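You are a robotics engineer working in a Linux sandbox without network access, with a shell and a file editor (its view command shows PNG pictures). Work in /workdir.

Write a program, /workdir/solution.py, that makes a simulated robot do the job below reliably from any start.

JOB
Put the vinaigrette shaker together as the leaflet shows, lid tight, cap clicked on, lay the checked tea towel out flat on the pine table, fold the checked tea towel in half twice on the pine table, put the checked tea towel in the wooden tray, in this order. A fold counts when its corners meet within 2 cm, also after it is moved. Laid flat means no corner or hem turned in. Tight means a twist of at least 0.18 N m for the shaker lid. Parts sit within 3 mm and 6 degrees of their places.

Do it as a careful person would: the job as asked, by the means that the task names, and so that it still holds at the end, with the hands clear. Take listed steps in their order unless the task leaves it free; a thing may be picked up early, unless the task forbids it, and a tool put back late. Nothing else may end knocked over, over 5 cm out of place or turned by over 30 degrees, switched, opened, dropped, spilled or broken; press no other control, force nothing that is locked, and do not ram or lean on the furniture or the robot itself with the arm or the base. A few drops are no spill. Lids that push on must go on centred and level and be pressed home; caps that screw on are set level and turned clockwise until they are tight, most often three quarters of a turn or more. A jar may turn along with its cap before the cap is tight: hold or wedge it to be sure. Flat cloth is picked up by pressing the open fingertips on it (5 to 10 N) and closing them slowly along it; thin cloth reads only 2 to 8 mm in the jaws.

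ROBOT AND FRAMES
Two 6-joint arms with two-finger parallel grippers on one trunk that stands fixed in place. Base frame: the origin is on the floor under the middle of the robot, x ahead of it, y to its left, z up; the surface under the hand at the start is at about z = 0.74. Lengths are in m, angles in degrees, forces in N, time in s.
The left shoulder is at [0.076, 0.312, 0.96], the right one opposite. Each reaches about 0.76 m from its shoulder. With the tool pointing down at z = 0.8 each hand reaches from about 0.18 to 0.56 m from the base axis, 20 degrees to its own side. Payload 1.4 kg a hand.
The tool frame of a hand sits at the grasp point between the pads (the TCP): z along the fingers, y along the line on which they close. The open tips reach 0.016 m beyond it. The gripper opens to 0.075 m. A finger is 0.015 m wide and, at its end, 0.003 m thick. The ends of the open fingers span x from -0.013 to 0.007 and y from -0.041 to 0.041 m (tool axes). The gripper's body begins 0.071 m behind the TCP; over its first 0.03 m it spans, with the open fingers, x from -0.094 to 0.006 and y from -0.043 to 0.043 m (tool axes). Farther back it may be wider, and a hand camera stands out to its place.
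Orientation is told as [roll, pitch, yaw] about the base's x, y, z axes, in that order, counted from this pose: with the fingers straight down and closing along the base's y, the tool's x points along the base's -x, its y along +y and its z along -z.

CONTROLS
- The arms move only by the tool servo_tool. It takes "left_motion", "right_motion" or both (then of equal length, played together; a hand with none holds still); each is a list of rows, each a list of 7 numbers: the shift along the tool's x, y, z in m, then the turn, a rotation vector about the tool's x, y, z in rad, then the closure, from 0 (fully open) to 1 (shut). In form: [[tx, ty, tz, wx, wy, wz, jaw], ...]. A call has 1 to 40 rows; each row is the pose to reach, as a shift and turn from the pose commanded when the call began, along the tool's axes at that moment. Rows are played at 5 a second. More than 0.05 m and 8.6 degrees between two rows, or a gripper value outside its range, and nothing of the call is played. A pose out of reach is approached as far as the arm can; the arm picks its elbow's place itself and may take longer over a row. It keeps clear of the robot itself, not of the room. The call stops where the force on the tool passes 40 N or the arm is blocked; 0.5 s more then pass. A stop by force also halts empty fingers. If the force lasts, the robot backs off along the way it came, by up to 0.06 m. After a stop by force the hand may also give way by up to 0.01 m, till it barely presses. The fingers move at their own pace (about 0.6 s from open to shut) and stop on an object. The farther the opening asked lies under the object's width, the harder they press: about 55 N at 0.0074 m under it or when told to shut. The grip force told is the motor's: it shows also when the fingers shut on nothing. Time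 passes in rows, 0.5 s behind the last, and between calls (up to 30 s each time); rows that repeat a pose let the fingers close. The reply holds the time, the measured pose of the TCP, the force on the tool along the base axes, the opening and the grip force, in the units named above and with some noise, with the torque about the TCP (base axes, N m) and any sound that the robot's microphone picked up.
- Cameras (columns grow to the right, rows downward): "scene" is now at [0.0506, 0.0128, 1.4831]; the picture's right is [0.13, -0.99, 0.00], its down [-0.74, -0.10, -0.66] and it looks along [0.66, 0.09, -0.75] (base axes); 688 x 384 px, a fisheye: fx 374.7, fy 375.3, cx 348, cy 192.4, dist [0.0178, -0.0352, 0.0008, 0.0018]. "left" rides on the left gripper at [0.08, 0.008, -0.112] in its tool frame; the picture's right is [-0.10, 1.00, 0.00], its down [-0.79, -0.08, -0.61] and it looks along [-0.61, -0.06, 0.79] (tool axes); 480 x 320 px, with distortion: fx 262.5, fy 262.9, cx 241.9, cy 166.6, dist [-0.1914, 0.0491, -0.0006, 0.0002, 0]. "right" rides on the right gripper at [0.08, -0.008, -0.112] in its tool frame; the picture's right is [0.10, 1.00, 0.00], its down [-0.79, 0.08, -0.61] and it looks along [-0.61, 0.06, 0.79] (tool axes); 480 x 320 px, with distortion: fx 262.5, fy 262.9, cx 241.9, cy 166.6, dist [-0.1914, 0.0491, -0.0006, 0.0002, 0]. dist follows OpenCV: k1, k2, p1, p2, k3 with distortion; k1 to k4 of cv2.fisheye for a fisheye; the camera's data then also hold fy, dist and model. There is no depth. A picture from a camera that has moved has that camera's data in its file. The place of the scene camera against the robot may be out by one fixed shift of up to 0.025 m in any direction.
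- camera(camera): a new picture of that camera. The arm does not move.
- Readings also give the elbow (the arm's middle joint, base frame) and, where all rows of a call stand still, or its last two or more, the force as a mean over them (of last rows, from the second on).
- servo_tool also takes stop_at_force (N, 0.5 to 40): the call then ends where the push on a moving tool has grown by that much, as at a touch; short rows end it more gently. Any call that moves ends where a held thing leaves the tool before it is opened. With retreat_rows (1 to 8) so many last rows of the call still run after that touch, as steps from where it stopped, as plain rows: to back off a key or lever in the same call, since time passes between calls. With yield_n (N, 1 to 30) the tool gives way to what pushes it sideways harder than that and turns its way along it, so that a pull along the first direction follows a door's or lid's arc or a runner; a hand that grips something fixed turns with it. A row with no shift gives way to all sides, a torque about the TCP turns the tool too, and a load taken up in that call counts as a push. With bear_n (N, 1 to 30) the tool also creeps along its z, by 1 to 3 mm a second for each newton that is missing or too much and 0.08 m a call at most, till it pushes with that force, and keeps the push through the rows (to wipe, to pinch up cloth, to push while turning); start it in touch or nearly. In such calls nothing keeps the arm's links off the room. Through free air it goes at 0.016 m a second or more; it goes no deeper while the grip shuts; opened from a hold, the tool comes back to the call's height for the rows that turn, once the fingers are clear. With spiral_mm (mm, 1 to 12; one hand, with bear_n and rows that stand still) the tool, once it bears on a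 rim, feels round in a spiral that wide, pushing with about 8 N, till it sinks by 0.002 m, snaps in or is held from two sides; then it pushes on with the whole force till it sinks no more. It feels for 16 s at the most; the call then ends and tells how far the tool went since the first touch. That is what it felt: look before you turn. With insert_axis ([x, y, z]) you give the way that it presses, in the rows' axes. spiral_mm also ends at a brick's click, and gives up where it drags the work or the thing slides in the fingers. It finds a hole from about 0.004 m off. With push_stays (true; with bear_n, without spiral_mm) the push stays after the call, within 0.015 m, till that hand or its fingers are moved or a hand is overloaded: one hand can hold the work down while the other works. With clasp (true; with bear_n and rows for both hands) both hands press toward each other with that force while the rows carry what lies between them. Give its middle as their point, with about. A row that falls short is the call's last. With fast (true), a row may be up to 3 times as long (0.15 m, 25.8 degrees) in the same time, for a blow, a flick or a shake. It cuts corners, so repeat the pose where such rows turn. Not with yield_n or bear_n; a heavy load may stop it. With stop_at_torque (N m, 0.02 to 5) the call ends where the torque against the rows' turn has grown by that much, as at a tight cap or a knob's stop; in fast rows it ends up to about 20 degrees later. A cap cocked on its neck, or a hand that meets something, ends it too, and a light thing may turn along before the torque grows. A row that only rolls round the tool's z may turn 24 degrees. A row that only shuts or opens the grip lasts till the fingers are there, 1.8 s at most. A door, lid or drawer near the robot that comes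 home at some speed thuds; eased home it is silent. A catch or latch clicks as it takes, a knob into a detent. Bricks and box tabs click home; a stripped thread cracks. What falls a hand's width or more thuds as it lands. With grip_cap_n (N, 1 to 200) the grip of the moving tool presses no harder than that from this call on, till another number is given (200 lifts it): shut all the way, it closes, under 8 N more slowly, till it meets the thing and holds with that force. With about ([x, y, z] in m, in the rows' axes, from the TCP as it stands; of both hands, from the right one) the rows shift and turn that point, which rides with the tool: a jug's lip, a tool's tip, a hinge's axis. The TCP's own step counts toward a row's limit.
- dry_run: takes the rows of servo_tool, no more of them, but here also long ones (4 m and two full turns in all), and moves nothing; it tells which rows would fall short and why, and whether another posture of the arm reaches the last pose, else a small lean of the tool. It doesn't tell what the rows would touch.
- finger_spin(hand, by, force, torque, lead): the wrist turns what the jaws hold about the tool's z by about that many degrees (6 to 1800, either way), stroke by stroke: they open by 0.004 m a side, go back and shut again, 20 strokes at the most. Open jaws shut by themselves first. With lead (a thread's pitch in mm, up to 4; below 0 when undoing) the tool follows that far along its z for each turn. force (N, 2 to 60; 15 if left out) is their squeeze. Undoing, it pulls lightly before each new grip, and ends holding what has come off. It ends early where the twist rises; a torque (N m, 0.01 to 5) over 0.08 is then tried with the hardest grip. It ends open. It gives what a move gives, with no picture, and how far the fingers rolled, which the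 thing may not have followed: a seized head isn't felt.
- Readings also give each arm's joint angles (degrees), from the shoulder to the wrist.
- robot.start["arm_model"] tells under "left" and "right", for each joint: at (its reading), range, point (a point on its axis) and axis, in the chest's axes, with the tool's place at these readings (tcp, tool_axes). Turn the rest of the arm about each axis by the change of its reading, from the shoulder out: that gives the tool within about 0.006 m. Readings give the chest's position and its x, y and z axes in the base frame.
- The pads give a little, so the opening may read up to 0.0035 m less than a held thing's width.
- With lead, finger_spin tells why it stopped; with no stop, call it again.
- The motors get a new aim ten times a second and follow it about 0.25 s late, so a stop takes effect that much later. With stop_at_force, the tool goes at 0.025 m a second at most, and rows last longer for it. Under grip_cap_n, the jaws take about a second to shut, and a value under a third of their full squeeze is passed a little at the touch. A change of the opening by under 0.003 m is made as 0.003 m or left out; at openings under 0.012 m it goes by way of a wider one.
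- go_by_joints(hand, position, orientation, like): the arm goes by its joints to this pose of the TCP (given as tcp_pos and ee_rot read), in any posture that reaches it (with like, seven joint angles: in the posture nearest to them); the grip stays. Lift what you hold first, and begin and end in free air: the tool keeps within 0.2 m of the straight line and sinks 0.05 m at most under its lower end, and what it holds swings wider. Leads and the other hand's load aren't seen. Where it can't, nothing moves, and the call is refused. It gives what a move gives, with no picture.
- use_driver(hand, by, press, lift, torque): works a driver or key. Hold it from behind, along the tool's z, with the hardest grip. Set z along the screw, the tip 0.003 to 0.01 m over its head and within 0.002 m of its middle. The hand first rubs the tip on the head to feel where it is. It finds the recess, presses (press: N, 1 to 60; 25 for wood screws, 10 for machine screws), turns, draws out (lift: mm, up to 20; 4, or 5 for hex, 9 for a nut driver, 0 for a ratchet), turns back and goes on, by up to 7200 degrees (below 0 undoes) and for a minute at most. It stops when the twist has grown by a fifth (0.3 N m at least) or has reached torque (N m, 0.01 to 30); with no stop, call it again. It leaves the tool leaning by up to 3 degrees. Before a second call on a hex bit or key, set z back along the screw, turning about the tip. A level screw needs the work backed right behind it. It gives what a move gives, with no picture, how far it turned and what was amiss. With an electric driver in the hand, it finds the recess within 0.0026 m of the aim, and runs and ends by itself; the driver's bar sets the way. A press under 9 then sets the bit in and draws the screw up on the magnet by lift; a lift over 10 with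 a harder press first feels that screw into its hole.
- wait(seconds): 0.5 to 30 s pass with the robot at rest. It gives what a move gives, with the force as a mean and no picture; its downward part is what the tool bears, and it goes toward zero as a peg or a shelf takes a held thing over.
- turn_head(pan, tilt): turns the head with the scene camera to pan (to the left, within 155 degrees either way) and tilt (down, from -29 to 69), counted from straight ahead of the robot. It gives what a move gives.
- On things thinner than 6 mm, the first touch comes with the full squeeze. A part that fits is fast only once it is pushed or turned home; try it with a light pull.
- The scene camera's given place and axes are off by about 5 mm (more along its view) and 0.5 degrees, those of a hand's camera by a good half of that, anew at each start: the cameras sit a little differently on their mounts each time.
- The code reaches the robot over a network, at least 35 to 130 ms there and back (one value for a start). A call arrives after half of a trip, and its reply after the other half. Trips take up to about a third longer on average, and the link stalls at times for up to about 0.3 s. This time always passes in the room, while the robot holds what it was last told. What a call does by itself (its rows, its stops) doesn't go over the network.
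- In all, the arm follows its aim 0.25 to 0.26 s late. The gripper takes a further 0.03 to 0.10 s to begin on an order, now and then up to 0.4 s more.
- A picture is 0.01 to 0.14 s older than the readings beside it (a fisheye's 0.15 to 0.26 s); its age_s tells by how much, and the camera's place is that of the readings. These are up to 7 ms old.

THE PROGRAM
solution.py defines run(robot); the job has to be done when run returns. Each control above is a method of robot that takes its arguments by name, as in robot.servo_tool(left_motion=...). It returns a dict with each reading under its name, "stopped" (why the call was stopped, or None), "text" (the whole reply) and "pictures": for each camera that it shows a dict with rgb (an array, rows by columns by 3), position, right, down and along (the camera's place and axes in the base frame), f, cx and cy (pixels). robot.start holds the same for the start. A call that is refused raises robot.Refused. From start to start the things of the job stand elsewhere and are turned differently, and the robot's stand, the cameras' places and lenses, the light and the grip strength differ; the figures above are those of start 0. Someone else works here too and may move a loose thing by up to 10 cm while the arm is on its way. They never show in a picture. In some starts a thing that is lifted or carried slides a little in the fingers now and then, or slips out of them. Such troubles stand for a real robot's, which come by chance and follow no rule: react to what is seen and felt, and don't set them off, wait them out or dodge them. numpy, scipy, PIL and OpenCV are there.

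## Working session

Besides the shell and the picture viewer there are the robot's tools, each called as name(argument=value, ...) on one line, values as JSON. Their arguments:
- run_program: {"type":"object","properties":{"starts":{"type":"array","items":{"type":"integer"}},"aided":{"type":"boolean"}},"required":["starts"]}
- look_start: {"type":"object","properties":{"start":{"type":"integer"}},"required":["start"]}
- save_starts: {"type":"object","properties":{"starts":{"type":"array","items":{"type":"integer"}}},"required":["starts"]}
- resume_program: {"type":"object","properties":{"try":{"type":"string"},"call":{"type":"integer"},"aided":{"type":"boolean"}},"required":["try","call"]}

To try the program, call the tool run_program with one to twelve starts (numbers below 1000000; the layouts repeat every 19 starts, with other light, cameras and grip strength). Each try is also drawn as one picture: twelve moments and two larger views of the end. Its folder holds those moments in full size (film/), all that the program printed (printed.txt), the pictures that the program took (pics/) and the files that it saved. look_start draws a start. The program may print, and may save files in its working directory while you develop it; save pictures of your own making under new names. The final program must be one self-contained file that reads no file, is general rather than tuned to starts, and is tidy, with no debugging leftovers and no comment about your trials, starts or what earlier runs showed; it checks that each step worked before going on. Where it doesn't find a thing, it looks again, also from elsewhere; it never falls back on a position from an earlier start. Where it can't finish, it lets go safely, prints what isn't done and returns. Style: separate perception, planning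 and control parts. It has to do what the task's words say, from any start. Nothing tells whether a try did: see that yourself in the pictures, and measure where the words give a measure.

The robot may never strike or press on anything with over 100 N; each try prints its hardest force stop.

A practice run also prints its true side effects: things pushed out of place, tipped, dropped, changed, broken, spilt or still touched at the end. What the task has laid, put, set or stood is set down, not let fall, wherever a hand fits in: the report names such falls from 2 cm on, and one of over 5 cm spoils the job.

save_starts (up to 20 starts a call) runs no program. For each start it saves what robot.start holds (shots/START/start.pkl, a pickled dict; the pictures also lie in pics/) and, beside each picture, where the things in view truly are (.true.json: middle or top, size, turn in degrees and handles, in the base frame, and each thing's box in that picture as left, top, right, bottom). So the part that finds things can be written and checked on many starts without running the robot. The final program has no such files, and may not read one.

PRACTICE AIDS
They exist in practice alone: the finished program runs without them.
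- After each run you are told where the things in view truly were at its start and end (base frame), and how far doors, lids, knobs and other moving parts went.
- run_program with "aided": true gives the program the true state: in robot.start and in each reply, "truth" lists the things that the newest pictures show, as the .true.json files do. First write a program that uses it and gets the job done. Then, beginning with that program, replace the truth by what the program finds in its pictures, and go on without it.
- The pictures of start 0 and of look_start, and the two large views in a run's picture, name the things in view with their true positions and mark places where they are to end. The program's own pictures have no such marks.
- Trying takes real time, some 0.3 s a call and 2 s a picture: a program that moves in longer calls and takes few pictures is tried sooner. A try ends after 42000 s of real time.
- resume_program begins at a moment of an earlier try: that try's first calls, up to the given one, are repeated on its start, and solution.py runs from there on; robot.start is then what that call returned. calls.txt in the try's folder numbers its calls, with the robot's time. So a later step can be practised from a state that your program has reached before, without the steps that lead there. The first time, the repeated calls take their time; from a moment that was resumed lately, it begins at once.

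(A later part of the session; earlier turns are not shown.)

View /workdir/view/a.png

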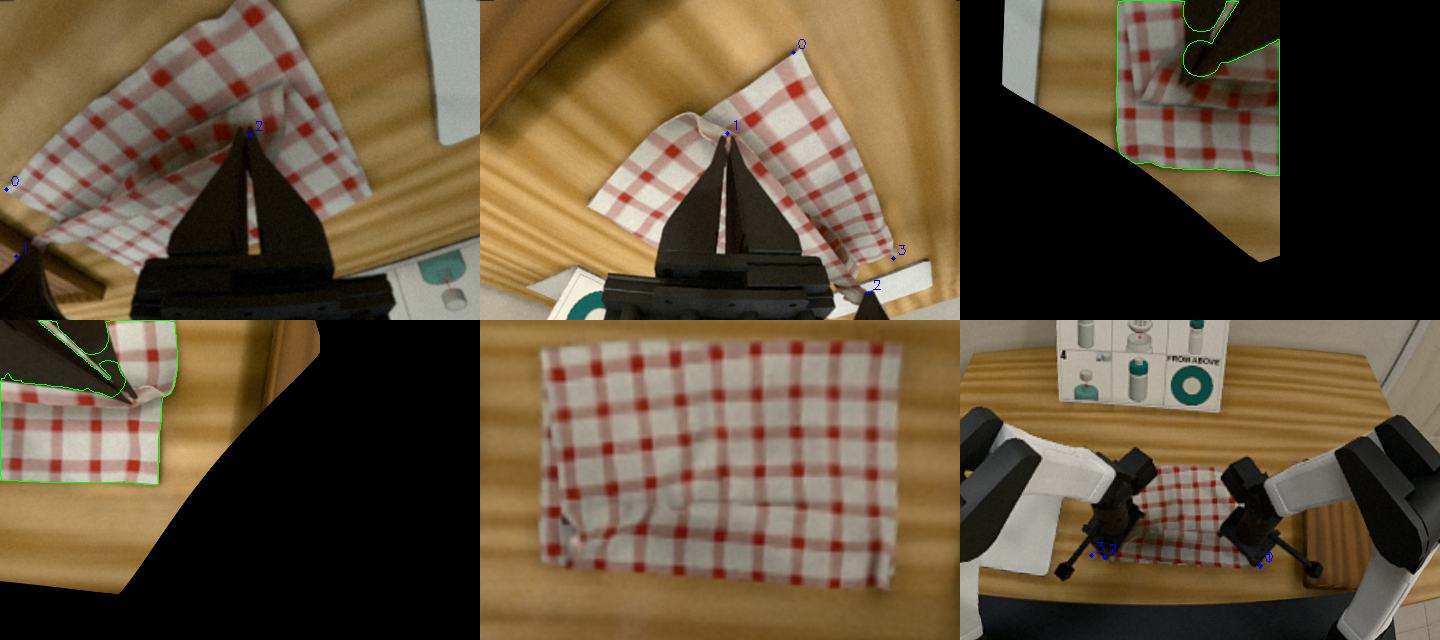

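```bash
cd /workdir/dev; cat > xk.py <<'EOF'
def C(): return np.array(TRUTH['checked tea towel']['own_corners'])
def mm(v): return (np.asarray(v)*1000).round(0).astype(int).tolist()
def resume(robot):
    rig,(layout,parts,spread)=restore(robot,BLOB); job=TowelJob(rig,layout,parts.values()); job.parts=parts; job.spread=spread; return job
def gaps():
    c=C(); return 'c1-c0',mm(c[1]-c[0]),'c2-c3',mm(c[2]-c[3]),'c3-c0',mm(c[3]-c[0]),'max',round(1000*norm(c[:,None]-c).max()),'open',TRUTH['checked tea towel']['lies_open'],'top',TRUTH['checked tea towel']['top_z']
def aim(job,a,sheet,point,yaws,gap):
    rig=job.rig; pose=job.plan(a,point,yaws,gap)
    rig.travel(a,leant_into_reach(a,pose.backed(0.06)),hold=3,gap=WIDEST,grip_cap_n=200)
    seen=sheet.seen_again(point,Cloth(rig.look(a),job.layout,patch(point)))
    trace('shift',None if seen is None else mm(seen-point),round(yaw_of(pose)),round(angle_between(pose.R[:,2],-UP)),level=0)
    return pose if seen is None else pose.shifted(seen-point)
def along(line,turns=(0,10,-10),sides=(0,180)): return [(abs(t)/10,line+s+t) for t in turns for s in sides]
def plough(job,a,sheet,edge,inward,line,depth,spare=0.008):
    rig=job.rig; gap=depth+spare; u=heading(inward)
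    pose=aim(job,a,sheet,edge+u*(depth-spare)/2,along(inward+90),gap); pose=job.press_on(a,pose,gap,7,0.0012); push=a.load
    with contextlib.suppress(Dropped): rig.follow({a:[a.target.shifted(u*gap/2)]},least=8,gap=0,push={a:push},hold=3)
    trace('ploughed',mm(a.pose.p-pose.p),a.opening,a.force,level=0)
    rig.straight({a:pose.shifted(u*gap/2).raised(0.012)},pace=0.01); job.grips[a]=wrap(yaw_of(pose)-line); job.check_grips()
def pair(job,stations,span,**o):
    job.carry({a:[(vec(c[:2],z)+heading(line)*a.side*span/2,line) for c,z,line in stations] for a in job.rig.arms},**o)
def lay(job,centre,way,length,span,line,floor=TABLE,drag=0.04,pace=0.018,end=0.008):
    u=heading(way); free=centre-u*length/2
    pair(job,[(free-u*(0.02+drag),floor+length+0.015,line)],span,hold=6,pace=pace); job.rig.look(); trace('hang',*gaps(),level=0)
    st=[(-0.01,1.0),(0.1,0.92),(0.27,0.8),(0.54,0.63),(0.82,0.38),(0.97,0.17)]
    pair(job,[(free+u*(a*length-drag*(1-a/2)),floor+h*length,line) for a,h in st]+[(free+u*(length-0.008),floor+end,line)],span,pace=pace); job.rig.look(); trace('laid',*gaps(),level=0)
def away(job,name):
    L,R=job.rig.arms; job.release(L,R,gap=0.025); job.withdraw(); job.survey(); trace(name,*gaps(),level=0); checkpoint(name,job.rig,(job.layout,job.parts,job.spread))
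def held(job):
    L,R=job.rig.arms; l,r=(a.target.to_base(TIPS) for a in (L,R)); trace('open',L.opening,R.opening,'span',norm(fingertips(L)-fingertips(R)),level=0); return (l+r)/2,norm(l-r)
def fold1(job,near=0.013,far=0.003,gap=0.04,line2=170,depth=0.026):
    rig=job.rig; L,R=rig.arms; S=Sheet(job.survey(),0); trace('sheet',mm(S.size),level=0); h=S.size[0]/2
    pts={L:S.at(-h,-near),R:S.at(h-0.016,-far)}; line=bearing(pts[L]-pts[R]); length=0.485*S.size[1]
    plough(job,L,S,pts[L],line+180,line,depth)
    job.carry({L:[(L.target.to_base(TIPS),None)]},lean=30,hold=0)
    job.pinch(R,aim(job,R,S,pts[R],along(line),gap),line,gap,0.0012); mid,span=held(job)
    pair(job,[(mid,TABLE+0.12,line),(mid,TABLE+length+0.015,line2)],span,hold=0,pace=0.018)
    lay(job,vec(0.40,job.spread.centre[1]+0.02,0),line2-90,length,span,line2); away(job,'fold1')
def fold2(job,br=0.013,bl=0.013,mode='both',depth=0.03):
    rig=job.rig; L,R=rig.arms; S=Sheet(job.survey(),-10); trace('sheet',mm(S.size),level=0); h=S.size[1]/2
    pts={L:S.at(bl,h),R:S.at(br,-h)}; line=bearing(pts[L]-pts[R]); length=0.485*S.size[0]
    plough(job,R,S,pts[R],line,line,depth)
    if mode=='both': plough(job,L,S,pts[L],line+180,line,0.022)
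    else: job.pinch(L,aim(job,L,S,pts[L]-heading(line)*0.012,along(line),0.04),line,0.04,0.0012)
    mid,span=held(job)
    pair(job,[(mid,TABLE+0.1,line),(mid,TABLE+length+0.015,line)],span,hold=0,pace=0.018)
    lay(job,vec(0.39,-0.04,0),180,length,span,90); away(job,'fold2')
EOF
./mk.sh xk.py 030_start62 laid 'fold1(job); fold2(job)'; python3 fk.py 030_start62 laid | cut -c1-120 | head -30
```

```text
resume 030_start62 call 379
[0] sheet [365, 502]
[0] shift [0, 0, 0] -88 0
[0] ploughed [17, 0, 0] 0.002 [-0.   -0.    9.24]
[0] shift [0, 0, 0] 2 32
[0] open 0.002 0.002 span 0.3071
  guard 0.025 9 10 0.033 [array([ 0.212, -0.168,  1.016]), array([ 0.512, -0.235,  1.004])]
[0] hang c1-c0 [21, 482, -15] c2-c3 [29, 494, 0] c3-c0 [335, -11, -16] max 605 open 0.95 top 0.76
  guard 0.025 0 23 0.021 [array([0.268, 0.12 , 0.763]), array([0.571, 0.048, 0.75 ])]
[0] laid c1-c0 [21, 482, -15] c2-c3 [29, 494, 0] c3-c0 [335, -11, -16] max 605 open 0.95 top 0.76
[0] fold1 c1-c0 [21, 482, -15] c2-c3 [29, 494, 0] c3-c0 [335, -11, -16] max 605 open 0.95 top 0.76
[0] sheet [365, 502]
[0] shift [0, 0, 0] -2 0
[0] ploughed [1, 19, 0] 0.002 [-0.   -0.    9.24]Traceback (most recent call last):
  File "/workdir/dev/fk.py", line 7, in <module>
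    import time; t0=time.time(); body(None); print(time.time()-t0,[l[10:] for l in sol_dev.LOG["lines"] if "carry" in l]); print("rows",rig.rows)
                                 ~~~~^^^^^^
  File "<string>", line 50, in body
  File "<string>", line 43, in fold2
  File "<string>", line 16, in plough
  File "<string>", line 8, in aim
  File "/tmp/sol_dev.py", line 2254, in plan
    raise Trouble(f"the {arm.name} hand cannot get at the towel")
sol_dev.Trouble: the left hand cannot get at the towel
```

resume_program(try="030_start62", call=379, aided=true)

```text
start 62: the program ran to its end; ended at 977 s after 69 calls; force stops 0; side effects: none; picture: runs/045_start62/film.png
truly, at the start (base frame, m): vinaigrette shaker middle [0.567, 0.199, 0.767], turned 81.0 degrees; strainer insert middle [0.406, 0.342, 0.754], turned -126.0 degrees; shaker lid middle [0.308, 0.396, 0.764], turned -136.0 degrees; spout cap middle [0.326, 0.236, 0.755], turned -21.0 degrees; checked tea towel middle [0.373, -0.029, 0.764], its own corners [[0.402, -0.084, 0.741], [0.246, 0.004, 0.741], [0.295, -0.092, 0.743], [0.57, -0.007, 0.741]], 16% lying open; pine table top [0.535, -0.05, 0.74], turned -90.0 degrees; linen tray top [0.336, -0.437, 0.745], turned -99.0 degrees; prep board middle [0.36, 0.296, 0.743], turned -94.0 degrees
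truly, at the end (base frame, m): vinaigrette shaker middle [0.387, 0.424, 0.8], turned 4.0 degrees; shaker lid middle [0.387, 0.424, 0.862], turned 98.0 degrees; spout cap middle [0.387, 0.424, 0.878], turned 9.0 degrees; checked tea towel middle [0.397, -0.007, 0.751], its own corners [[0.454, -0.152, 0.742], [0.393, 0.001, 0.741], [0.499, 0.093, 0.741], [0.428, -0.117, 0.742]], 28% lying open; pine table top [0.535, -0.05, 0.74], turned -90.0 degrees; linen tray top [0.336, -0.437, 0.745], turned -99.0 degrees; wooden tray middle [0.336, -0.437, 0.755], turned -99.0 degrees; prep board middle [0.36, 0.296, 0.743], turned -94.0 degrees
[380] sheet [365, 502]
[382] shift [-3, -3, 0] -88 0
[392] ploughed [21, -7, 1] 0.0028 [-2.9   3.64  3.17]
[396] shift [-7, 1, 0] 2 40
[405] open 0.0028 0.0028 span 0.3031
[408] hang c1-c0 [28, -14, -58] c2-c3 [39, 26, -15] c3-c0 [331, -78, -38] max 377 open 0.13 top 1.019
[410] laid c1-c0 [32, 18, -1] c2-c3 [24, 39, 0] c3-c0 [346, -69, -1] max 371 open 0.44 top 0.772
[415] fold1 c1-c0 [32, 19, -2] c2-c3 [25, 38, 0] c3-c0 [345, -69, -2] max 371 open 0.46 top 0.765
[416] sheet [376, 240]
[418] shift [-2, 1, 0] -16 0
[423] ploughed [7, 18, 0] 0.0022 [-2.67 -2.89  5.92]
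[426] shift [-2, -4, 0] -16 0
[437] ploughed [-5, -16, 1] 0.002 [-3.17  4.05  5.1 ]
[438] open 0.002 0.0022 span 0.1592
[441] hang c1-c0 [-116, 145, -10] c2-c3 [-25, 242, -96] c3-c0 [60, 3, 86] max 262 open 0.23 top 0.949
[443] laid c1-c0 [-61, 153, -1] c2-c3 [72, 210, -1] c3-c0 [-27, 35, 0] max 249 open 0.28 top 0.783
[448] fold2 c1-c0 [-61, 153, -1] c2-c3 [71, 210, -1] c3-c0 [-26, 35, 0] max 249 open 0.28 top 0.782
real 481 calls 448
```

```bash
cd /workdir/dev; python3 v9.py 045_start62:405:448 3 1.0
```

```text
[405, 418, 426]
```

```bash
cd /workdir/dev; python3 v9.py 045_start62:407:448 3 1.0 s; grep -n "pressed\|pinched" ../runs/045_start62/trace.txt
```

```text
[408, 410, 415, 416, 418, 426, 441, 443, 448]
10:[391] pressed [0.884 0.313 2.673] 7.23 4
17:[402] pressed [-0.836  1.995  1.609] 8.48 5.8
18:[405] pinched 0.0028 2 holds c3 at [  23. -207.  -16.]
31:[422] pressed [0.214 0.734 7.115] 7.89 4
41:[436] pressed [-1.38  -4.818 -0.648] 8.13 8
```

View /workdir/view/a.png

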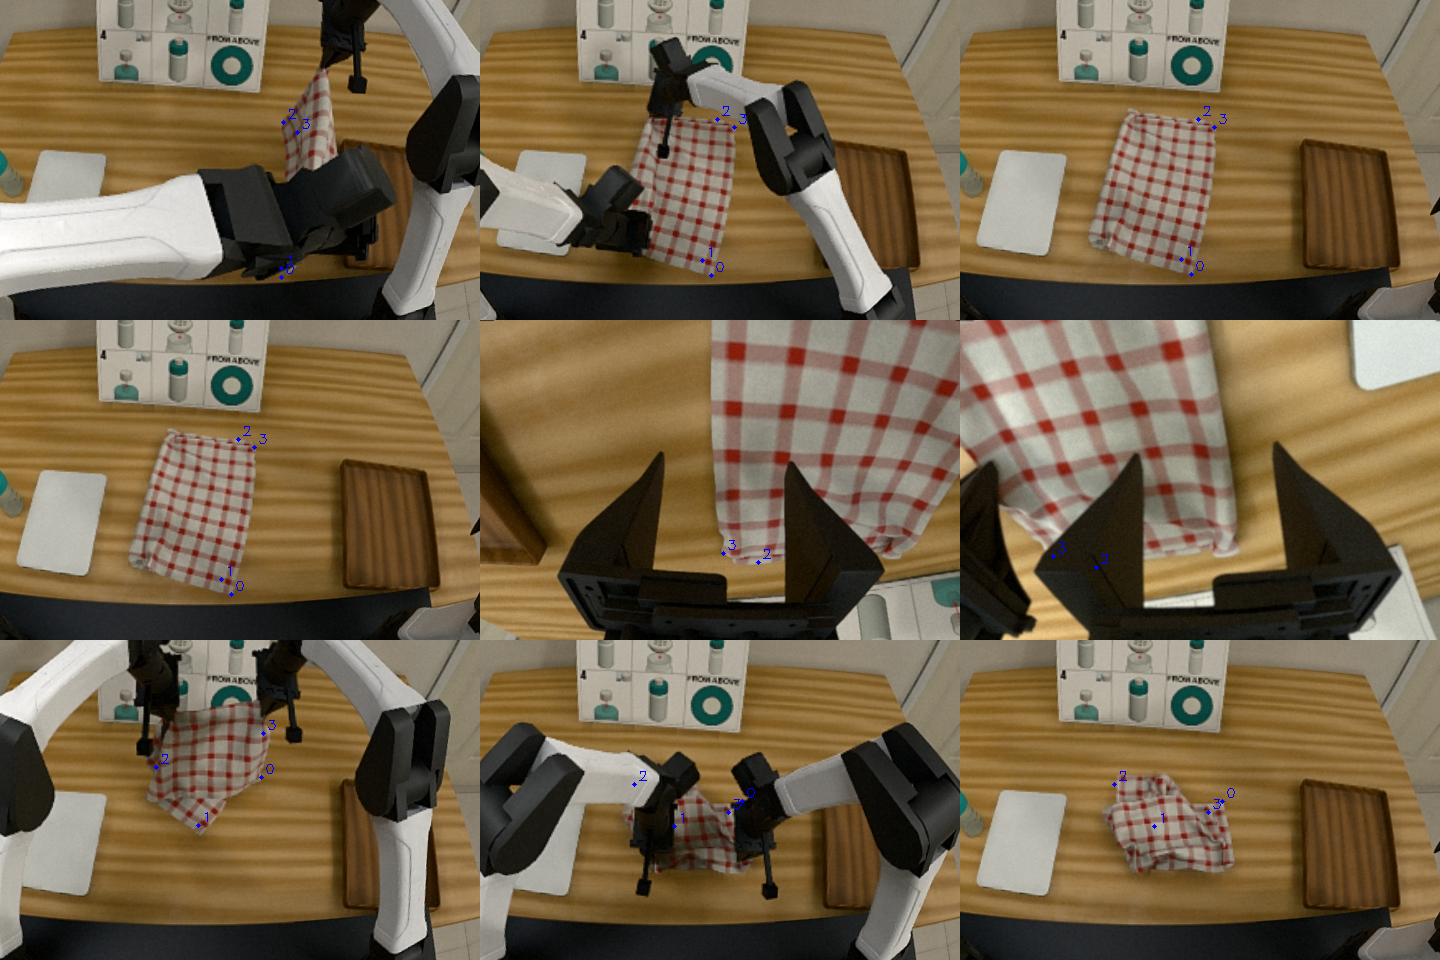

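```bash
cd /workdir/dev; python3 - <<'EOF'
from ed import *
f='/workdir/dev/xk.py'
cut(f,"def lay(","def away(","""def lay(job,centre,way,length,span,line,floor=TABLE,drag=0.04,pace=0.018,end=0.008):
    u=heading(way); free=centre-u*length/2
    pair(job,[(free-u*(0.025+drag),floor+length+0.045,line)],span,hold=6,pace=pace); job.rig.look(); trace('hang',*gaps(),mm(C()[:,2]-TABLE),level=0)
    st=[(-0.07,1.12),(0.0,1.02),(0.1,0.92),(0.27,0.8),(0.54,0.63),(0.82,0.38),(0.97,0.17)]
    pair(job,[(free+u*(a*length-drag*(1-a/2)),floor+h*length,line) for a,h in st]+[(free+u*(length-0.008),floor+end,line)],span,pace=pace); job.rig.look(); trace('laid',*gaps(),level=0)
""")
cut(f,"def fold1(","def fold2(","""def tuck(job,a,pose,gap,line):
    pose=job.press_on(a,pose,gap,7,0.0012)
    with contextlib.suppress(Dropped): job.rig.grip([a],0,rows=8,hold=3)
    job.grips[a]=wrap(yaw_of(pose)-line); job.rig.straight({a:pose.raised(0.004)},pace=0.01,hold=0)
def fold1(job,bias=0.004,gap=0.03,line2=172):
    rig=job.rig; L,R=rig.arms; S=Sheet(job.survey(),0); trace('sheet',mm(S.size),level=0); h=S.size[0]/2
    pts={L:S.at(-h+0.016,-bias),R:S.at(h-0.016,-bias)}; line=bearing(pts[L]-pts[R]); length=0.485*S.size[1]
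    tuck(job,R,aim(job,R,S,pts[R],along(line),gap),gap,line)
    tip=R.target.to_base(TIPS); rig.straight({R:R.target.turned(rotation((30,0,0)),tip).raised(0.004)})
    rig.look(); tuck(job,L,aim(job,L,S,pts[L],along(line,sides=(0,)),gap),gap,line); mid,span=held(job)
    pair(job,[(mid,TABLE+0.03,line),(mid,TABLE+0.12,line),(mid,TABLE+length+0.045,line2)],span,hold=0,pace=0.018)
    lay(job,vec(0.40,job.spread.centre[1]+0.02,0),line2-90,length,span,line2); away(job,'fold1')
""")
sub(f,"length+0.015,line)],span,hold=0,pace=0.018)\n    lay(job,vec(0.39","length+0.045,line)],span,hold=0,pace=0.018)\n    lay(job,vec(0.39")
EOF
./mk.sh xk.py 030_start62 laid 'fold1(job)'; python3 fk.py 030_start62 laid | cut -c1-120 | head -30
```

```text
resume 030_start62 call 379
[0] sheet [365, 502]
[0] shift [0, 0, 0] 0 32
  guard 0.01 36 42 0.037 [array([ 0.278, -0.044,  0.817])]
[0] shift [0, 0, 0] -170 16
[0] open 0.002 0.002 span 0.3175
[0] hang c1-c0 [21, 482, -15] c2-c3 [29, 494, 0] c3-c0 [335, -11, -16] max 605 open 0.95 top 0.76 [17, 2, 1, 1]
[0] laid c1-c0 [21, 482, -15] c2-c3 [29, 494, 0] c3-c0 [335, -11, -16] max 605 open 0.95 top 0.76
[0] fold1 c1-c0 [21, 482, -15] c2-c3 [29, 494, 0] c3-c0 [335, -11, -16] max 605 open 0.95 top 0.76
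1.2671990394592285 ['(15, 0) 0.04372', '(0, 0) 0.02949', '(30, 0) 0.05471']
rows 270
```

```bash
cd /workdir/dev; ./mk.sh xk.py 030_start62 laid 'fold1(job); fold2(job,0.01,0.01)'
```

```text
resume 030_start62 call 379
```

resume_program(try="030_start62", call=379, aided=true)

```text
start 62: the program ran to its end; ended at 836 s after 14 calls; force stops 0; side effects: checked towel is still touched; picture: runs/046_start62/film.png
truly, at the start (base frame, m): vinaigrette shaker middle [0.567, 0.199, 0.767], turned 81.0 degrees; strainer insert middle [0.406, 0.342, 0.754], turned -126.0 degrees; shaker lid middle [0.308, 0.396, 0.764], turned -136.0 degrees; spout cap middle [0.326, 0.236, 0.755], turned -21.0 degrees; checked tea towel middle [0.373, -0.029, 0.764], its own corners [[0.402, -0.084, 0.741], [0.246, 0.004, 0.741], [0.295, -0.092, 0.743], [0.57, -0.007, 0.741]], 16% lying open; pine table top [0.535, -0.05, 0.74], turned -90.0 degrees; linen tray top [0.336, -0.437, 0.745], turned -99.0 degrees; prep board middle [0.36, 0.296, 0.743], turned -94.0 degrees
truly, at the end (base frame, m): checked tea towel middle [0.421, -0.042, 0.742], its own corners [[0.247, -0.287, 0.752], [0.254, 0.202, 0.741], [0.604, 0.189, 0.741], [0.59, -0.267, 0.741]], 94% lying open; pine table top [0.535, -0.05, 0.74], turned -90.0 degrees; linen tray top [0.336, -0.437, 0.745], turned -99.0 degrees; shaker leaflet middle [0.772, 0.039, 0.873], turned -96.0 degrees; prep board middle [0.36, 0.296, 0.743], turned -94.0 degrees; wooden tray middle [0.336, -0.437, 0.755], turned -99.0 degrees
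[380] sheet [365, 502]
[382] shift [-1, 0, 0] 0 32
[393] play(tracks, **options)
           ~~~~~~~~~^^^^^^^^^^^^^^^^^^^
  File "solution.py", line 1719, in play
    if self._servo(list(batch), motions, options):
       ~~~~~~~~~~~^^^^^^^^^^^^^^^^^^^^^^^^^^^^^^^
  File "solution.py", line 1735, in _servo
    raise Trouble("the arm fell short of its way")
<run_path>.Trouble: the arm fell short of its way

real 84 calls 393
```

```bash
cd /workdir/dev; tail -12 ../runs/046_start62/trace.txt | cut -c1-330 | grep -v "^ "; cat d9.py
```

```text
[386] settle [(1.0)]
[388] pressed [-1.907 -1.236  3.382] 7.24 4
[393]    > left hand out of reach, approached as far as the arm can: row 35 (row 35: the arm would meet the other arm; short by 0.02 m and 5.0 degrees)
[393] play(tracks, **options)
<run_path>.Trouble: the arm fell short of its way

from fake import *
rig=FakeRig('030_start62','laid'); L,R=rig.arms
for a in rig.arms: a.errors=np.zeros(9)
def opts(arm,p,line,turns):
    o=[]
    for side,turn,pitch in itertools.product((0,180),turns,range(-40,49,8)):
        P=tips_at(vec(p,TABLE),tool_axes(line+side+turn,pitch)); q=arm.joints_for(P)
        if arm.chain.margin(q)>3 and body_gap(arm,q)>0.002 and platform_gap(P.to_base(BODY_POINTS))>0.005: o.append(((round(wrap(line+side+turn)),pitch),arm.chain.balls(q)))
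    return o
def test(a,b,turns,arms=(L,R)):
    line=bearing(vec(a)-vec(b)); A,B=opts(arms[0],a,line,turns),opts(arms[1],b,line,turns)
    r=[((norm(x[1][:,None]-y[1])-Chain.RADII[:,None]-Chain.RADII).min(),x[0],y[0]) for x in A for y in B]; r.sort(key=lambda z:-z[0])
    return r and (round(1000*r[0][0]),)+r[0][1:]
if __name__=='__main__':
  for yaw in (0,-8):
    for y in (-0.15,-0.08,-0.02,0.02):
        c=vec(0.39 if yaw==0 else 0.41,y); u=heading(yaw)[:2]
        print(yaw,y,[test(c-u*0.15,c+u*0.155,t) for t in ((0,),(0,10,-10),(0,10,-10,20,-20),(0,10,-10,20,-20,30,-30))],'swap',test(c-u*0.15,c+u*0.155,(0,10,-10,20,-20),(R,L)))
```

```bash
cd /workdir/dev; python3 - <<'EOF'
from ed import *
f='/workdir/dev/xk.py'
cut(f,"    tuck(job,R,aim(","    pair(job,[(mid,TABLE+0.03","""    tuck(job,L,aim(job,L,S,pts[L],along(line,sides=(0,)),gap),gap,line)
    tip=L.target.to_base(TIPS); rig.straight({L:L.target.turned(rotation((-35,0,0)),tip).raised(0.004)})
    rig.look(); trace('first',mm(C()-c0),level=0); tuck(job,R,aim(job,R,S,pts[R],along(line),gap),gap,line); mid,span=held(job); rig.look(); trace('second',mm(C()-c0),level=0)
""")
sub(f,"h=S.size[0]/2\n    pts={L:S.at(-h+0.016,-bias)","h=S.size[0]/2; c0=C()\n    pts={L:S.at(-h+0.016,-bias)")
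EOF
./mk.sh xk.py 030_start62 laid 'fold1(job)'; python3 fk.py 030_start62 laid | cut -c1-120 | grep guard;  ./mk.sh xk.py 030_start62 laid 'fold1(job); fold2(job,0.01,0.01)'
```

```text
resume 030_start62 call 379
resume 030_start62 call 379
```

resume_program(try="030_start62", call=379, aided=true)

```text
start 62: the program ran to its end; ended at 815 s after 6 calls; force stops 0; side effects: none; picture: runs/047_start62/film.png
truly, at the start (base frame, m): vinaigrette shaker middle [0.567, 0.199, 0.767], turned 81.0 degrees; strainer insert middle [0.406, 0.342, 0.754], turned -126.0 degrees; shaker lid middle [0.308, 0.396, 0.764], turned -136.0 degrees; spout cap middle [0.326, 0.236, 0.755], turned -21.0 degrees; checked tea towel middle [0.373, -0.029, 0.764], its own corners [[0.402, -0.084, 0.741], [0.246, 0.004, 0.741], [0.295, -0.092, 0.743], [0.57, -0.007, 0.741]], 16% lying open; pine table top [0.535, -0.05, 0.74], turned -90.0 degrees; linen tray top [0.336, -0.437, 0.745], turned -99.0 degrees; prep board middle [0.36, 0.296, 0.743], turned -94.0 degrees
truly, at the end (base frame, m): vinaigrette shaker middle [0.387, 0.424, 0.8], turned 4.0 degrees; shaker lid middle [0.387, 0.424, 0.862], turned 98.0 degrees; spout cap middle [0.387, 0.424, 0.878], turned 9.0 degrees; checked tea towel middle [0.413, -0.043, 0.742], its own corners [[0.231, -0.281, 0.757], [0.252, 0.201, 0.742], [0.595, 0.202, 0.741], [0.566, -0.292, 0.741]], 95% lying open; pine table top [0.535, -0.05, 0.74], turned -90.0 degrees; linen tray top [0.336, -0.437, 0.745], turned -99.0 degrees; wooden tray middle [0.336, -0.437, 0.755], turned -99.0 degrees; prep board middle [0.36, 0.296, 0.743], turned -94.0 degrees
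[380] sheet [365, 502]
[383] shift [-6, -3, 0] -170 16
[385] ine 1828, in settle
    self.play(tracks)
    ~~~~~~~~~^^^^^^^^
  File "solution.py", line 1719, in play
    if self._servo(list(batch), motions, options):
       ~~~~~~~~~~~^^^^^^^^^^^^^^^^^^^^^^^^^^^^^^^
  File "solution.py", line 1735, in _servo
    raise Trouble("the arm fell short of its way")
<run_path>.Trouble: the arm fell short of its way

real 12 calls 385
```

```bash
cd /workdir/dev; grep ">" ../runs/047_start62/trace.txt | cut -c1-330 | head -4; python3 - <<'EOF'
from env import *
L=load_log('047_start62')
for n,a,r in L['calls'][-3:]: print(n,r['left_tcp_pos'],r['left_ee_rot'],r['left_joint angles'])
r=L['calls'][-1][2]; ch=Chain(1)
arms,se,_=unplain(pickle.loads(load_log('030_start62')['states']['laid'][1])); a=arms[0]; a.read(r); print(a.q,body_gap(a,a.q)); print(np.c_[ch.balls(a.q),Chain.RADII])
EOF
```

```text
[384]    > left hand out of reach, approached as far as the arm can: row 4 (row 4: the arm would meet the robot's body; short by 0.007 m and 0.0 degrees)
[385]    > left hand out of reach, approached as far as the arm can: row 6 (row 6: the arm would meet the robot's body; short by 0.018 m and 2.0 degrees)
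<run_path>.Trouble: the arm fell short of its wayTraceback (most recent call last):
  File "<stdin>", line 3, in <module>
KeyError: 'left_tcp_pos'
```

```bash
cd /workdir/dev; python3 - <<'EOF'
from env import *
L=load_log('047_start62')
arms,se,_=unplain(pickle.loads(load_log('030_start62')['states']['laid'][1])); a=arms[0]
for n,_,r in L['calls'][-2:]:
    a.read(r); print(r['left_tcp_pos'],r['left_ee_rot'],a.q,body_gap(a,a.q)); 
print(np.c_[a.chain.balls(a.q),Chain.RADII][7:]); P=a.chain.forward(a.q); print(P.to_base(BODY_POINTS).min(0))
EOF
```

```text
[0.2539, -0.0525, 0.7879] [-0.3, -15.1, -167.7] [-61.107  40.52   93.476  50.706 -14.369 107.226] 0.011387775204244478
[0.2497, -0.0575, 0.7843] [-0.4, -15.5, -166.9] [-61.812  41.446  92.761  50.321 -14.845 105.732] 0.007141766470698606
[[ 0.255 -0.063  1.03   0.065]
 [ 0.253 -0.061  0.993  0.065]
 [ 0.252 -0.058  0.956  0.065]
 [ 0.285 -0.12   0.951  0.035]
 [ 0.241 -0.06   0.917  0.055]
 [ 0.231 -0.063  0.878  0.048]
 [ 0.229 -0.063  0.837  0.04 ]
 [ 0.237 -0.061  0.793  0.025]
 [ 0.354 -0.034  0.871  0.025]]
[ 0.16  -0.153  0.844]
```

```bash
cd /workdir/dev; python3 - <<'EOF'
from ed import *
sub('30_planning.py',"""    if spare < -0.004:
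        return math.inf
    return 3 * max(1 - margin / 15, 0) + 4 * max(1 - clearance / 0.02, 0) + 4 * max(1 - spare / 0.015, 0) + abs(q[5]) / 120""","""    if spare < -0.004:
        return math.inf
    return 3 * max(1 - margin / 15, 0) + 4 * max(1 - clearance / 0.02, 0) + 6 * max(1 - spare / 0.03, 0) + abs(q[5]) / 120""")
EOF
./mk.sh xk.py 030_start62 laid 'fold1(job)'; python3 fk.py 030_start62 laid | cut -c1-120 | grep "guard\|shift";  ./mk.sh xk.py 030_start62 laid 'fold1(job); fold2(job,0.01,0.01)'
```

```text
resume 030_start62 call 379
resume 030_start62 call 379Traceback (most recent call last):
  File "/workdir/dev/fk.py", line 7, in <module>
    import time; t0=time.time(); body(None); print(time.time()-t0,[l[10:] for l in sol_dev.LOG["lines"] if "carry" in l]); print("rows",rig.rows)
                                 ~~~~^^^^^^
  File "<string>", line 54, in body
  File "<string>", line 38, in fold1
  File "<string>", line 9, in aim
  File "/tmp/sol_dev.py", line 1845, in travel
    if norm((pose.p - arm.target.p)[:2]) < 0.02:
             ^^^^^^
AttributeError: 'NoneType' object has no attribute 'p'
```

resume_program(try="030_start62", call=379, aided=true)

```text
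start 62: the program ran to its end; ended at 801 s after 1 calls; force stops 0; side effects: none; picture: runs/048_start62/film.png
truly, at the start (base frame, m): vinaigrette shaker middle [0.567, 0.199, 0.767], turned 81.0 degrees; strainer insert middle [0.406, 0.342, 0.754], turned -126.0 degrees; shaker lid middle [0.308, 0.396, 0.764], turned -136.0 degrees; spout cap middle [0.326, 0.236, 0.755], turned -21.0 degrees; checked tea towel middle [0.373, -0.029, 0.764], its own corners [[0.402, -0.084, 0.741], [0.246, 0.004, 0.741], [0.295, -0.092, 0.743], [0.57, -0.007, 0.741]], 16% lying open; pine table top [0.535, -0.05, 0.74], turned -90.0 degrees; linen tray top [0.336, -0.437, 0.745], turned -99.0 degrees; prep board middle [0.36, 0.296, 0.743], turned -94.0 degrees
truly, at the end (base frame, m): vinaigrette shaker middle [0.387, 0.424, 0.8], turned 4.0 degrees; shaker lid middle [0.387, 0.424, 0.862], turned 98.0 degrees; spout cap middle [0.387, 0.424, 0.878], turned 9.0 degrees; checked tea towel middle [0.413, -0.043, 0.742], its own corners [[0.231, -0.281, 0.757], [0.252, 0.201, 0.742], [0.595, 0.202, 0.741], [0.566, -0.292, 0.741]], 95% lying open; pine table top [0.535, -0.05, 0.74], turned -90.0 degrees; linen tray top [0.336, -0.437, 0.745], turned -99.0 degrees; wooden tray middle [0.336, -0.437, 0.755], turned -99.0 degrees; prep board middle [0.36, 0.296, 0.743], turned -94.0 degrees
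[380] sheet [365, 502]
[380]  aim
    rig.travel(a,leant_into_reach(a,pose.backed(0.06)),hold=3,gap=WIDEST,grip_cap_n=200)
    ~~~~~~~~~~^^^^^^^^^^^^^^^^^^^^^^^^^^^^^^^^^^^^^^^^^^^^^^^^^^^^^^^^^^^^^^^^^^^^^^^^^^
  File "solution.py", line 1845, in travel
    if norm((pose.p - arm.target.p)[:2]) < 0.02:
             ^^^^^^
AttributeError: 'NoneType' object has no attribute 'p'

real 1 calls 380
```

```bash
cd /workdir/dev; python3 - <<'EOF'
from ed import *
f='/workdir/dev/xk.py'
sub(f,"along(line,sides=(0,))","along(line)")
sub(f,"leant_into_reach(a,pose.backed(0.06))","leant_into_reach(a,pose.backed(0.06),2) or pose.raised(0.04)")
EOF
./mk.sh xk.py 030_start62 laid 'fold1(job)'; python3 fk.py 030_start62 laid | cut -c1-120 | grep "guard\|shift\|rows\|\['";  ./mk.sh xk.py 030_start62 laid 'fold1(job); fold2(job,0.01,0.01)'
```

```text
resume 030_start62 call 379
[0] shift [0, 0, 0] 0 24
  guard 0.006 24 26 0.059 [array([ 0.539, -0.065,  0.797])]
[0] shift [0, 0, 0] 10 32
  guard 0.009 0 4 0.193 [array([ 0.571, -0.059,  0.767])]
  guard 0.022 3 4 0.188 [array([ 0.572, -0.059,  0.751])]
  guard 0.022 0 2 0.188 [array([ 0.572, -0.059,  0.751])]
  guard 0.022 0 2 0.188 [array([ 0.572, -0.059,  0.751])]
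  guard 0.023 0 1 0.189 [array([ 0.572, -0.059,  0.755])]
1.3160920143127441 ['(15, 0) 0.03029', '(30, 0) 0.02848', '(30, 0) 0.02996']
rows 248
resume 030_start62 call 379
```

```bash
cd /workdir/dev; python3 - <<'EOF'
from ed import *
f='/workdir/dev/xk.py'
sub(f,"rig.straight({L:L.target.turned(rotation((-35,0,0)),tip).raised(0.004)})","job.carry({L:[(tip+UP*0.004,None)]},lean=38)")
EOF
./mk.sh xk.py 030_start62 laid 'fold1(job)'; python3 fk.py 030_start62 laid | cut -c1-120 | grep "guard\|shift\|rows\|\['";  ./mk.sh xk.py 030_start62 laid 'fold1(job); fold2(job,0.01,0.01)'
```

```text
resume 030_start62 call 379
[0] shift [0, 0, 0] 0 24
  guard 0.023 25 26 0.059 [array([ 0.539, -0.065,  0.797])]
[0] shift [0, 0, 0] 10 32
  guard 0.027 0 4 0.193 [array([ 0.571, -0.059,  0.767])]
1.3248605728149414 ['(38,) 0.3673', '(15, 0) 0.03029', '(30, 0) 0.02848', '(30, 0) 0.02996']
rows 246
resume 030_start62 call 379
```

resume_program(try="030_start62", call=379, aided=true)

```text
start 62: the program ran to its end; ended at 830 s after 13 calls; force stops 0; side effects: none; picture: runs/049_start62/film.png
truly, at the start (base frame, m): vinaigrette shaker middle [0.567, 0.199, 0.767], turned 81.0 degrees; strainer insert middle [0.406, 0.342, 0.754], turned -126.0 degrees; shaker lid middle [0.308, 0.396, 0.764], turned -136.0 degrees; spout cap middle [0.326, 0.236, 0.755], turned -21.0 degrees; checked tea towel middle [0.373, -0.029, 0.764], its own corners [[0.402, -0.084, 0.741], [0.246, 0.004, 0.741], [0.295, -0.092, 0.743], [0.57, -0.007, 0.741]], 16% lying open; pine table top [0.535, -0.05, 0.74], turned -90.0 degrees; linen tray top [0.336, -0.437, 0.745], turned -99.0 degrees; prep board middle [0.36, 0.296, 0.743], turned -94.0 degrees
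truly, at the end (base frame, m): checked tea towel middle [0.412, -0.042, 0.742], its own corners [[0.221, -0.276, 0.746], [0.251, 0.201, 0.742], [0.595, 0.202, 0.741], [0.566, -0.292, 0.741]], 96% lying open; pine table top [0.535, -0.05, 0.74], turned -90.0 degrees; linen tray top [0.336, -0.437, 0.745], turned -99.0 degrees; wooden tray middle [0.336, -0.437, 0.755], turned -99.0 degrees; prep board middle [0.36, 0.296, 0.743], turned -94.0 degrees
[380] sheet [365, 502]
[382] shift [-4, -3, 0] 0 24
[392] },lean=38)
                                ~~~~~~~~~^^^^^^^^^^^^^^^^^^^^^^^^^^^^^^^^^^^
  File "solution.py", line 2328, in carry
    self.check_grips()
    ~~~~~~~~~~~~~~~~^^
  File "solution.py", line 2310, in check_grips
    raise Dropped(f"the {arm.name} hand has no hold on the towel")
<run_path>.Dropped: the left hand has no hold on the towel

real 60 calls 392
```

```bash
cd /workdir/dev; head -20 ../runs/049_start62/trace.txt | cut -c1-200; python3 - <<'EOF'
from env import *
L=load_log('049_start62')
arms,se,_=unplain(pickle.loads(load_log('030_start62')['states']['laid'][1])); a=arms[0]
for n,_,r in L['calls'][-8:]:
    a.read(r); print(fingertips(a),a.force,a.opening,rotvec_of(a.pose.R@FINGERS_DOWN.T))
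EOF
python3 v9.py 049_start62:380:392 2 1.0
```

```text
[380] sheet [365, 502]
[382] shift [-4, -3, 0] 0 24
[383] settle [(7.7)]
[384] settle [(12.5)]
[385] settle [(1.9)]
[386] settle [(1.4)]
[389] pressed [-0.199  4.292  2.298] 8.99 6.78
[391] carry (38,) 0.3652
[392] },lean=38)
                                ~~~~~~~~~^^^^^^^^^^^^^^^^^^^^^^^^^^^^^^^^^^^
  File "solution.py", line 2328, in carry
    self.check_grips()
    ~~~~~~~~~~~~~~~~^^
  File "solution.py", line 2310, in check_grips
    raise Dropped(f"the {arm.name} hand has no hold on the towel")
<run_path>.Dropped: the left hand has no hold on the towel

[ 0.253 -0.054  0.765] [-0.9   0.42  1.02] 0.0304 [-0.415 24.041  0.07 ]
[ 0.253 -0.052  0.764] [-0.3  -0.3   1.25] 0.0304 [-0.107 24.051 -0.087]
[ 0.25  -0.047  0.747] [-1.66  1.86  2.84] 0.0304 [ 1.056 24.61   0.048]
[ 0.251 -0.048  0.746] [-0.62  0.7   5.72] 0.0304 [ 1.135 24.308 -0.243]
[ 0.252 -0.048  0.745] [-0.9   1.42  8.99] 0.0304 [ 1.042 24.204 -0.222]
[ 0.251 -0.051  0.745] [ 0.27 -0.48  9.47] 0.0 [ 0.393 24.272 -0.283]
[ 0.251 -0.051  0.749] [ 2.4 -1.8 -1.4] 0.0 [ 0.279 24.464 -0.265]
[ 0.252 -0.052  0.749] [ 1.49 -1.43 -0.84] 0.0 [-31.439  12.085   9.403]
[382]
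```

View /workdir/view/a.png

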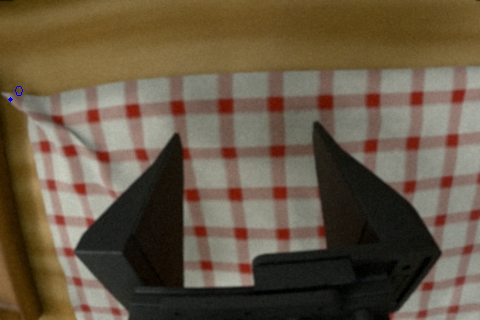

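```bash
cd /workdir/dev; ./mk.sh xk.py 030_start62 laid 'fold1(job,gap=0.042); fold2(job,0.01,0.01)'
```

```text
resume 030_start62 call 379
```

resume_program(try="030_start62", call=379, aided=true)

```text
start 62: the program ran to its end; ended at 958 s after 69 calls; force stops 0; side effects: none; picture: runs/050_start62/film.png
truly, at the start (base frame, m): vinaigrette shaker middle [0.567, 0.199, 0.767], turned 81.0 degrees; strainer insert middle [0.406, 0.342, 0.754], turned -126.0 degrees; shaker lid middle [0.308, 0.396, 0.764], turned -136.0 degrees; spout cap middle [0.326, 0.236, 0.755], turned -21.0 degrees; checked tea towel middle [0.373, -0.029, 0.764], its own corners [[0.402, -0.084, 0.741], [0.246, 0.004, 0.741], [0.295, -0.092, 0.743], [0.57, -0.007, 0.741]], 16% lying open; pine table top [0.535, -0.05, 0.74], turned -90.0 degrees; linen tray top [0.336, -0.437, 0.745], turned -99.0 degrees; prep board middle [0.36, 0.296, 0.743], turned -94.0 degrees
truly, at the end (base frame, m): vinaigrette shaker middle [0.387, 0.424, 0.8], turned 4.0 degrees; shaker lid middle [0.387, 0.424, 0.862], turned 98.0 degrees; spout cap middle [0.387, 0.424, 0.878], turned 9.0 degrees; checked tea towel middle [0.405, 0.006, 0.751], its own corners [[0.462, -0.146, 0.741], [0.424, -0.009, 0.741], [0.519, 0.071, 0.752], [0.432, -0.176, 0.741]], 31% lying open; pine table top [0.535, -0.05, 0.74], turned -90.0 degrees; linen tray top [0.336, -0.437, 0.745], turned -99.0 degrees; wooden tray middle [0.336, -0.437, 0.755], turned -99.0 degrees; prep board middle [0.36, 0.296, 0.743], turned -94.0 degrees
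[380] sheet [365, 502]
[382] shift [-4, -3, 0] 0 24
[396] first [[-32, 30, -13], [-9, -16, -1], [-6, -3, 0], [-18, 1, 0]]
[398] shift [-12, 0, 0] 0 32
[405] open 0.0022 0.0022 span 0.3082
[406] second [[-12, 22, -13], [-2, -10, -1], [6, -29, 0], [3, 30, 0]]
[409] hang c1-c0 [25, 20, -1] c2-c3 [8, -5, -15] c3-c0 [338, -58, -14] max 353 open 0.1 top 1.048 [80, 79, 51, 66]
[411] laid c1-c0 [5, 9, 0] c2-c3 [4, -10, 3] c3-c0 [350, -42, 1] max 358 open 0.48 top 0.764
[416] fold1 c1-c0 [4, 9, 0] c2-c3 [4, -10, 3] c3-c0 [349, -41, 1] max 357 open 0.49 top 0.763
[417] sheet [371, 251]
[419] shift [-1, -1, 0] -10 0
[425] ploughed [-1, 14, 1] 0.0028 [-2.26 -3.55  5.54]
[428] shift [-1, -13, 0] -10 0
[437] ploughed [-2, -6, 0] 0.002 [-3.65  3.98  6.09]
[438] open 0.002 0.0028 span 0.1791
[441] hang c1-c0 [-49, 148, -37] c2-c3 [-23, 244, -145] c3-c0 [84, -21, 100] max 285 open 0.19 top 0.992 [48, 11, 3, 148]
[443] laid c1-c0 [-38, 137, 0] c2-c3 [87, 247, 11] c3-c0 [-30, -30, 0] max 262 open 0.31 top 0.782
[448] fold2 c1-c0 [-38, 137, 0] c2-c3 [87, 247, 11] c3-c0 [-30, -30, 0] max 262 open 0.31 top 0.783
real 400 calls 448
```

```bash
cd /workdir/dev; python3 v9.py 050_start62:416:448 3 1.0 s; grep -n "pressed\|settle" ../runs/050_start62/trace.txt | tail -9
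```

```text
[416, 417, 419, 428, 441, 443, 448]
29:[421] settle [(3.4)]
30:[422] settle [(1.3)]
31:[424] pressed [-1.547  0.311  6.629] 8.9 4
34:[429] settle [(4.8)]
35:[430] settle [(6.0)]
36:[431] settle [(2.3)]
37:[432] settle [(2.7)]
38:[433] settle [(1.4)]
39:[436] pressed [-1.009  0.606 -0.661] 9.58 6.73
```

View /workdir/view/a.png

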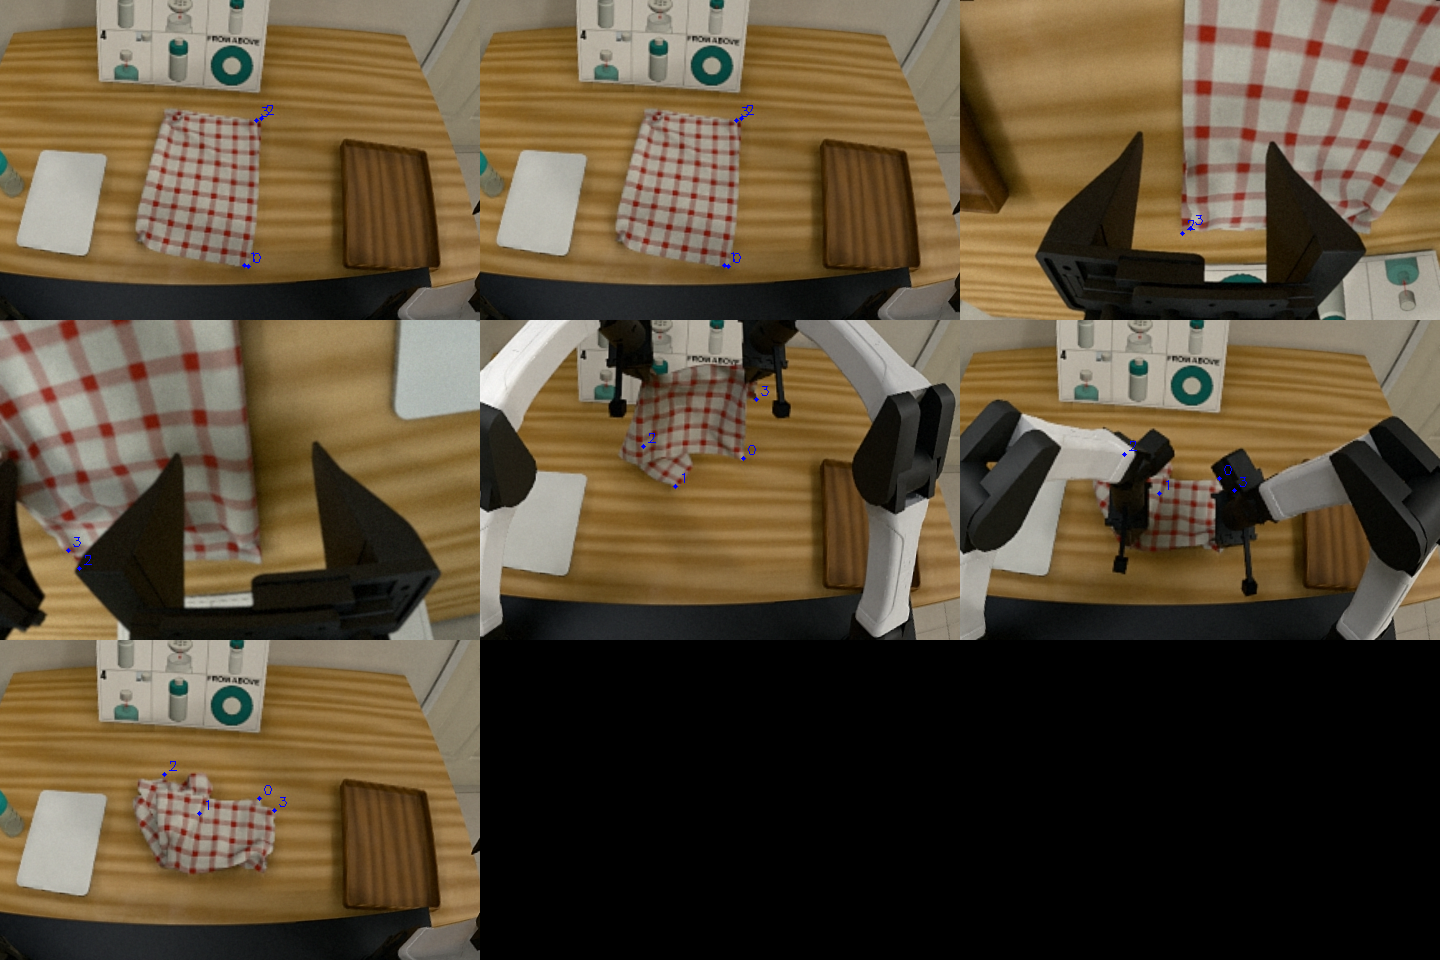

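```bash
cd /workdir/dev; python3 - <<'EOF'
from ed import *
f='/workdir/dev/xk.py'
cut(f,"def plough(","def pair(","""def plough(job,a,sheet,edge,inward,line,depth,spare=0.008,roll=10):
    rig=job.rig; gap=depth+spare; u=heading(inward)
    pose=aim(job,a,sheet,edge+u*(depth-spare)/2,along(inward+90),gap)
    pose=pose.turned(rotation(np.cross(u,UP)*roll),pose.to_base(TIPS)).raised(gap/2*math.sin(math.radians(roll)))
    pose=job.press_on(a,pose,gap,7,0.0012); push=a.load
    with contextlib.suppress(Dropped): rig.follow({a:[a.target.shifted(u*gap/2)]},least=8,gap=0,push={a:push},hold=3)
    trace('ploughed',mm(a.pose.p-pose.p),a.opening,a.force,'sag',job.sag[a],level=0)
    rig.straight({a:pose.shifted(u*gap/2).raised(0.012)},pace=0.01); job.grips[a]=wrap(yaw_of(pose)-line); job.check_grips(); rig.look(a)
""")
EOF
./mk.sh xk.py 050_start62 fold1 'fold2(job,0.01,0.01,depth=0.034)'
```

```text
resume 050_start62 call 416
```

resume_program(try="050_start62", call=416, aided=true)

```text
start 62: the program ran to its end; ended at 964 s after 36 calls; force stops 0; side effects: none; picture: runs/051_start62/film.png
truly, at the start (base frame, m): vinaigrette shaker middle [0.567, 0.199, 0.767], turned 81.0 degrees; strainer insert middle [0.406, 0.342, 0.754], turned -126.0 degrees; shaker lid middle [0.308, 0.396, 0.764], turned -136.0 degrees; spout cap middle [0.326, 0.236, 0.755], turned -21.0 degrees; checked tea towel middle [0.373, -0.029, 0.764], its own corners [[0.402, -0.084, 0.741], [0.246, 0.004, 0.741], [0.295, -0.092, 0.743], [0.57, -0.007, 0.741]], 16% lying open; pine table top [0.535, -0.05, 0.74], turned -90.0 degrees; linen tray top [0.336, -0.437, 0.745], turned -99.0 degrees; prep board middle [0.36, 0.296, 0.743], turned -94.0 degrees
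truly, at the end (base frame, m): vinaigrette shaker middle [0.387, 0.424, 0.8], turned 4.0 degrees; shaker lid middle [0.387, 0.424, 0.862], turned 98.0 degrees; spout cap middle [0.387, 0.424, 0.878], turned 9.0 degrees; checked tea towel middle [0.41, 0.012, 0.753], its own corners [[0.441, -0.164, 0.741], [0.401, 0.053, 0.746], [0.519, 0.052, 0.744], [0.468, -0.159, 0.741]], 30% lying open; pine table top [0.535, -0.05, 0.74], turned -90.0 degrees; linen tray top [0.336, -0.437, 0.745], turned -99.0 degrees; wooden tray middle [0.336, -0.437, 0.755], turned -99.0 degrees; prep board middle [0.36, 0.296, 0.743], turned -94.0 degrees
[417] sheet [372, 251]
[419] shift [-1, 0, 0] -10 0
[429] ploughed [6, 13, -2] 0.0018 [-2.49 -2.75  4.58] sag 0.005321
[433] shift [-1, -2, 0] -10 0
[440] ploughed [-4, -9, -1] 0.0018 [-3.55  3.21  5.41] sag -0.002163
[442] open 0.0018 0.0018 span 0.1855
[445] hang c1-c0 [-87, 185, -45] c2-c3 [-103, 157, -128] c3-c0 [116, 35, 83] max 283 open 0.18 top 0.993 [55, 10, 10, 138]
[447] laid c1-c0 [-43, 217, 5] c2-c3 [51, 211, 3] c3-c0 [25, 5, -1] max 229 open 0.3 top 0.795
[452] fold2 c1-c0 [-40, 217, 5] c2-c3 [51, 211, 3] c3-c0 [27, 5, 0] max 230 open 0.3 top 0.793
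real 241 calls 452
```

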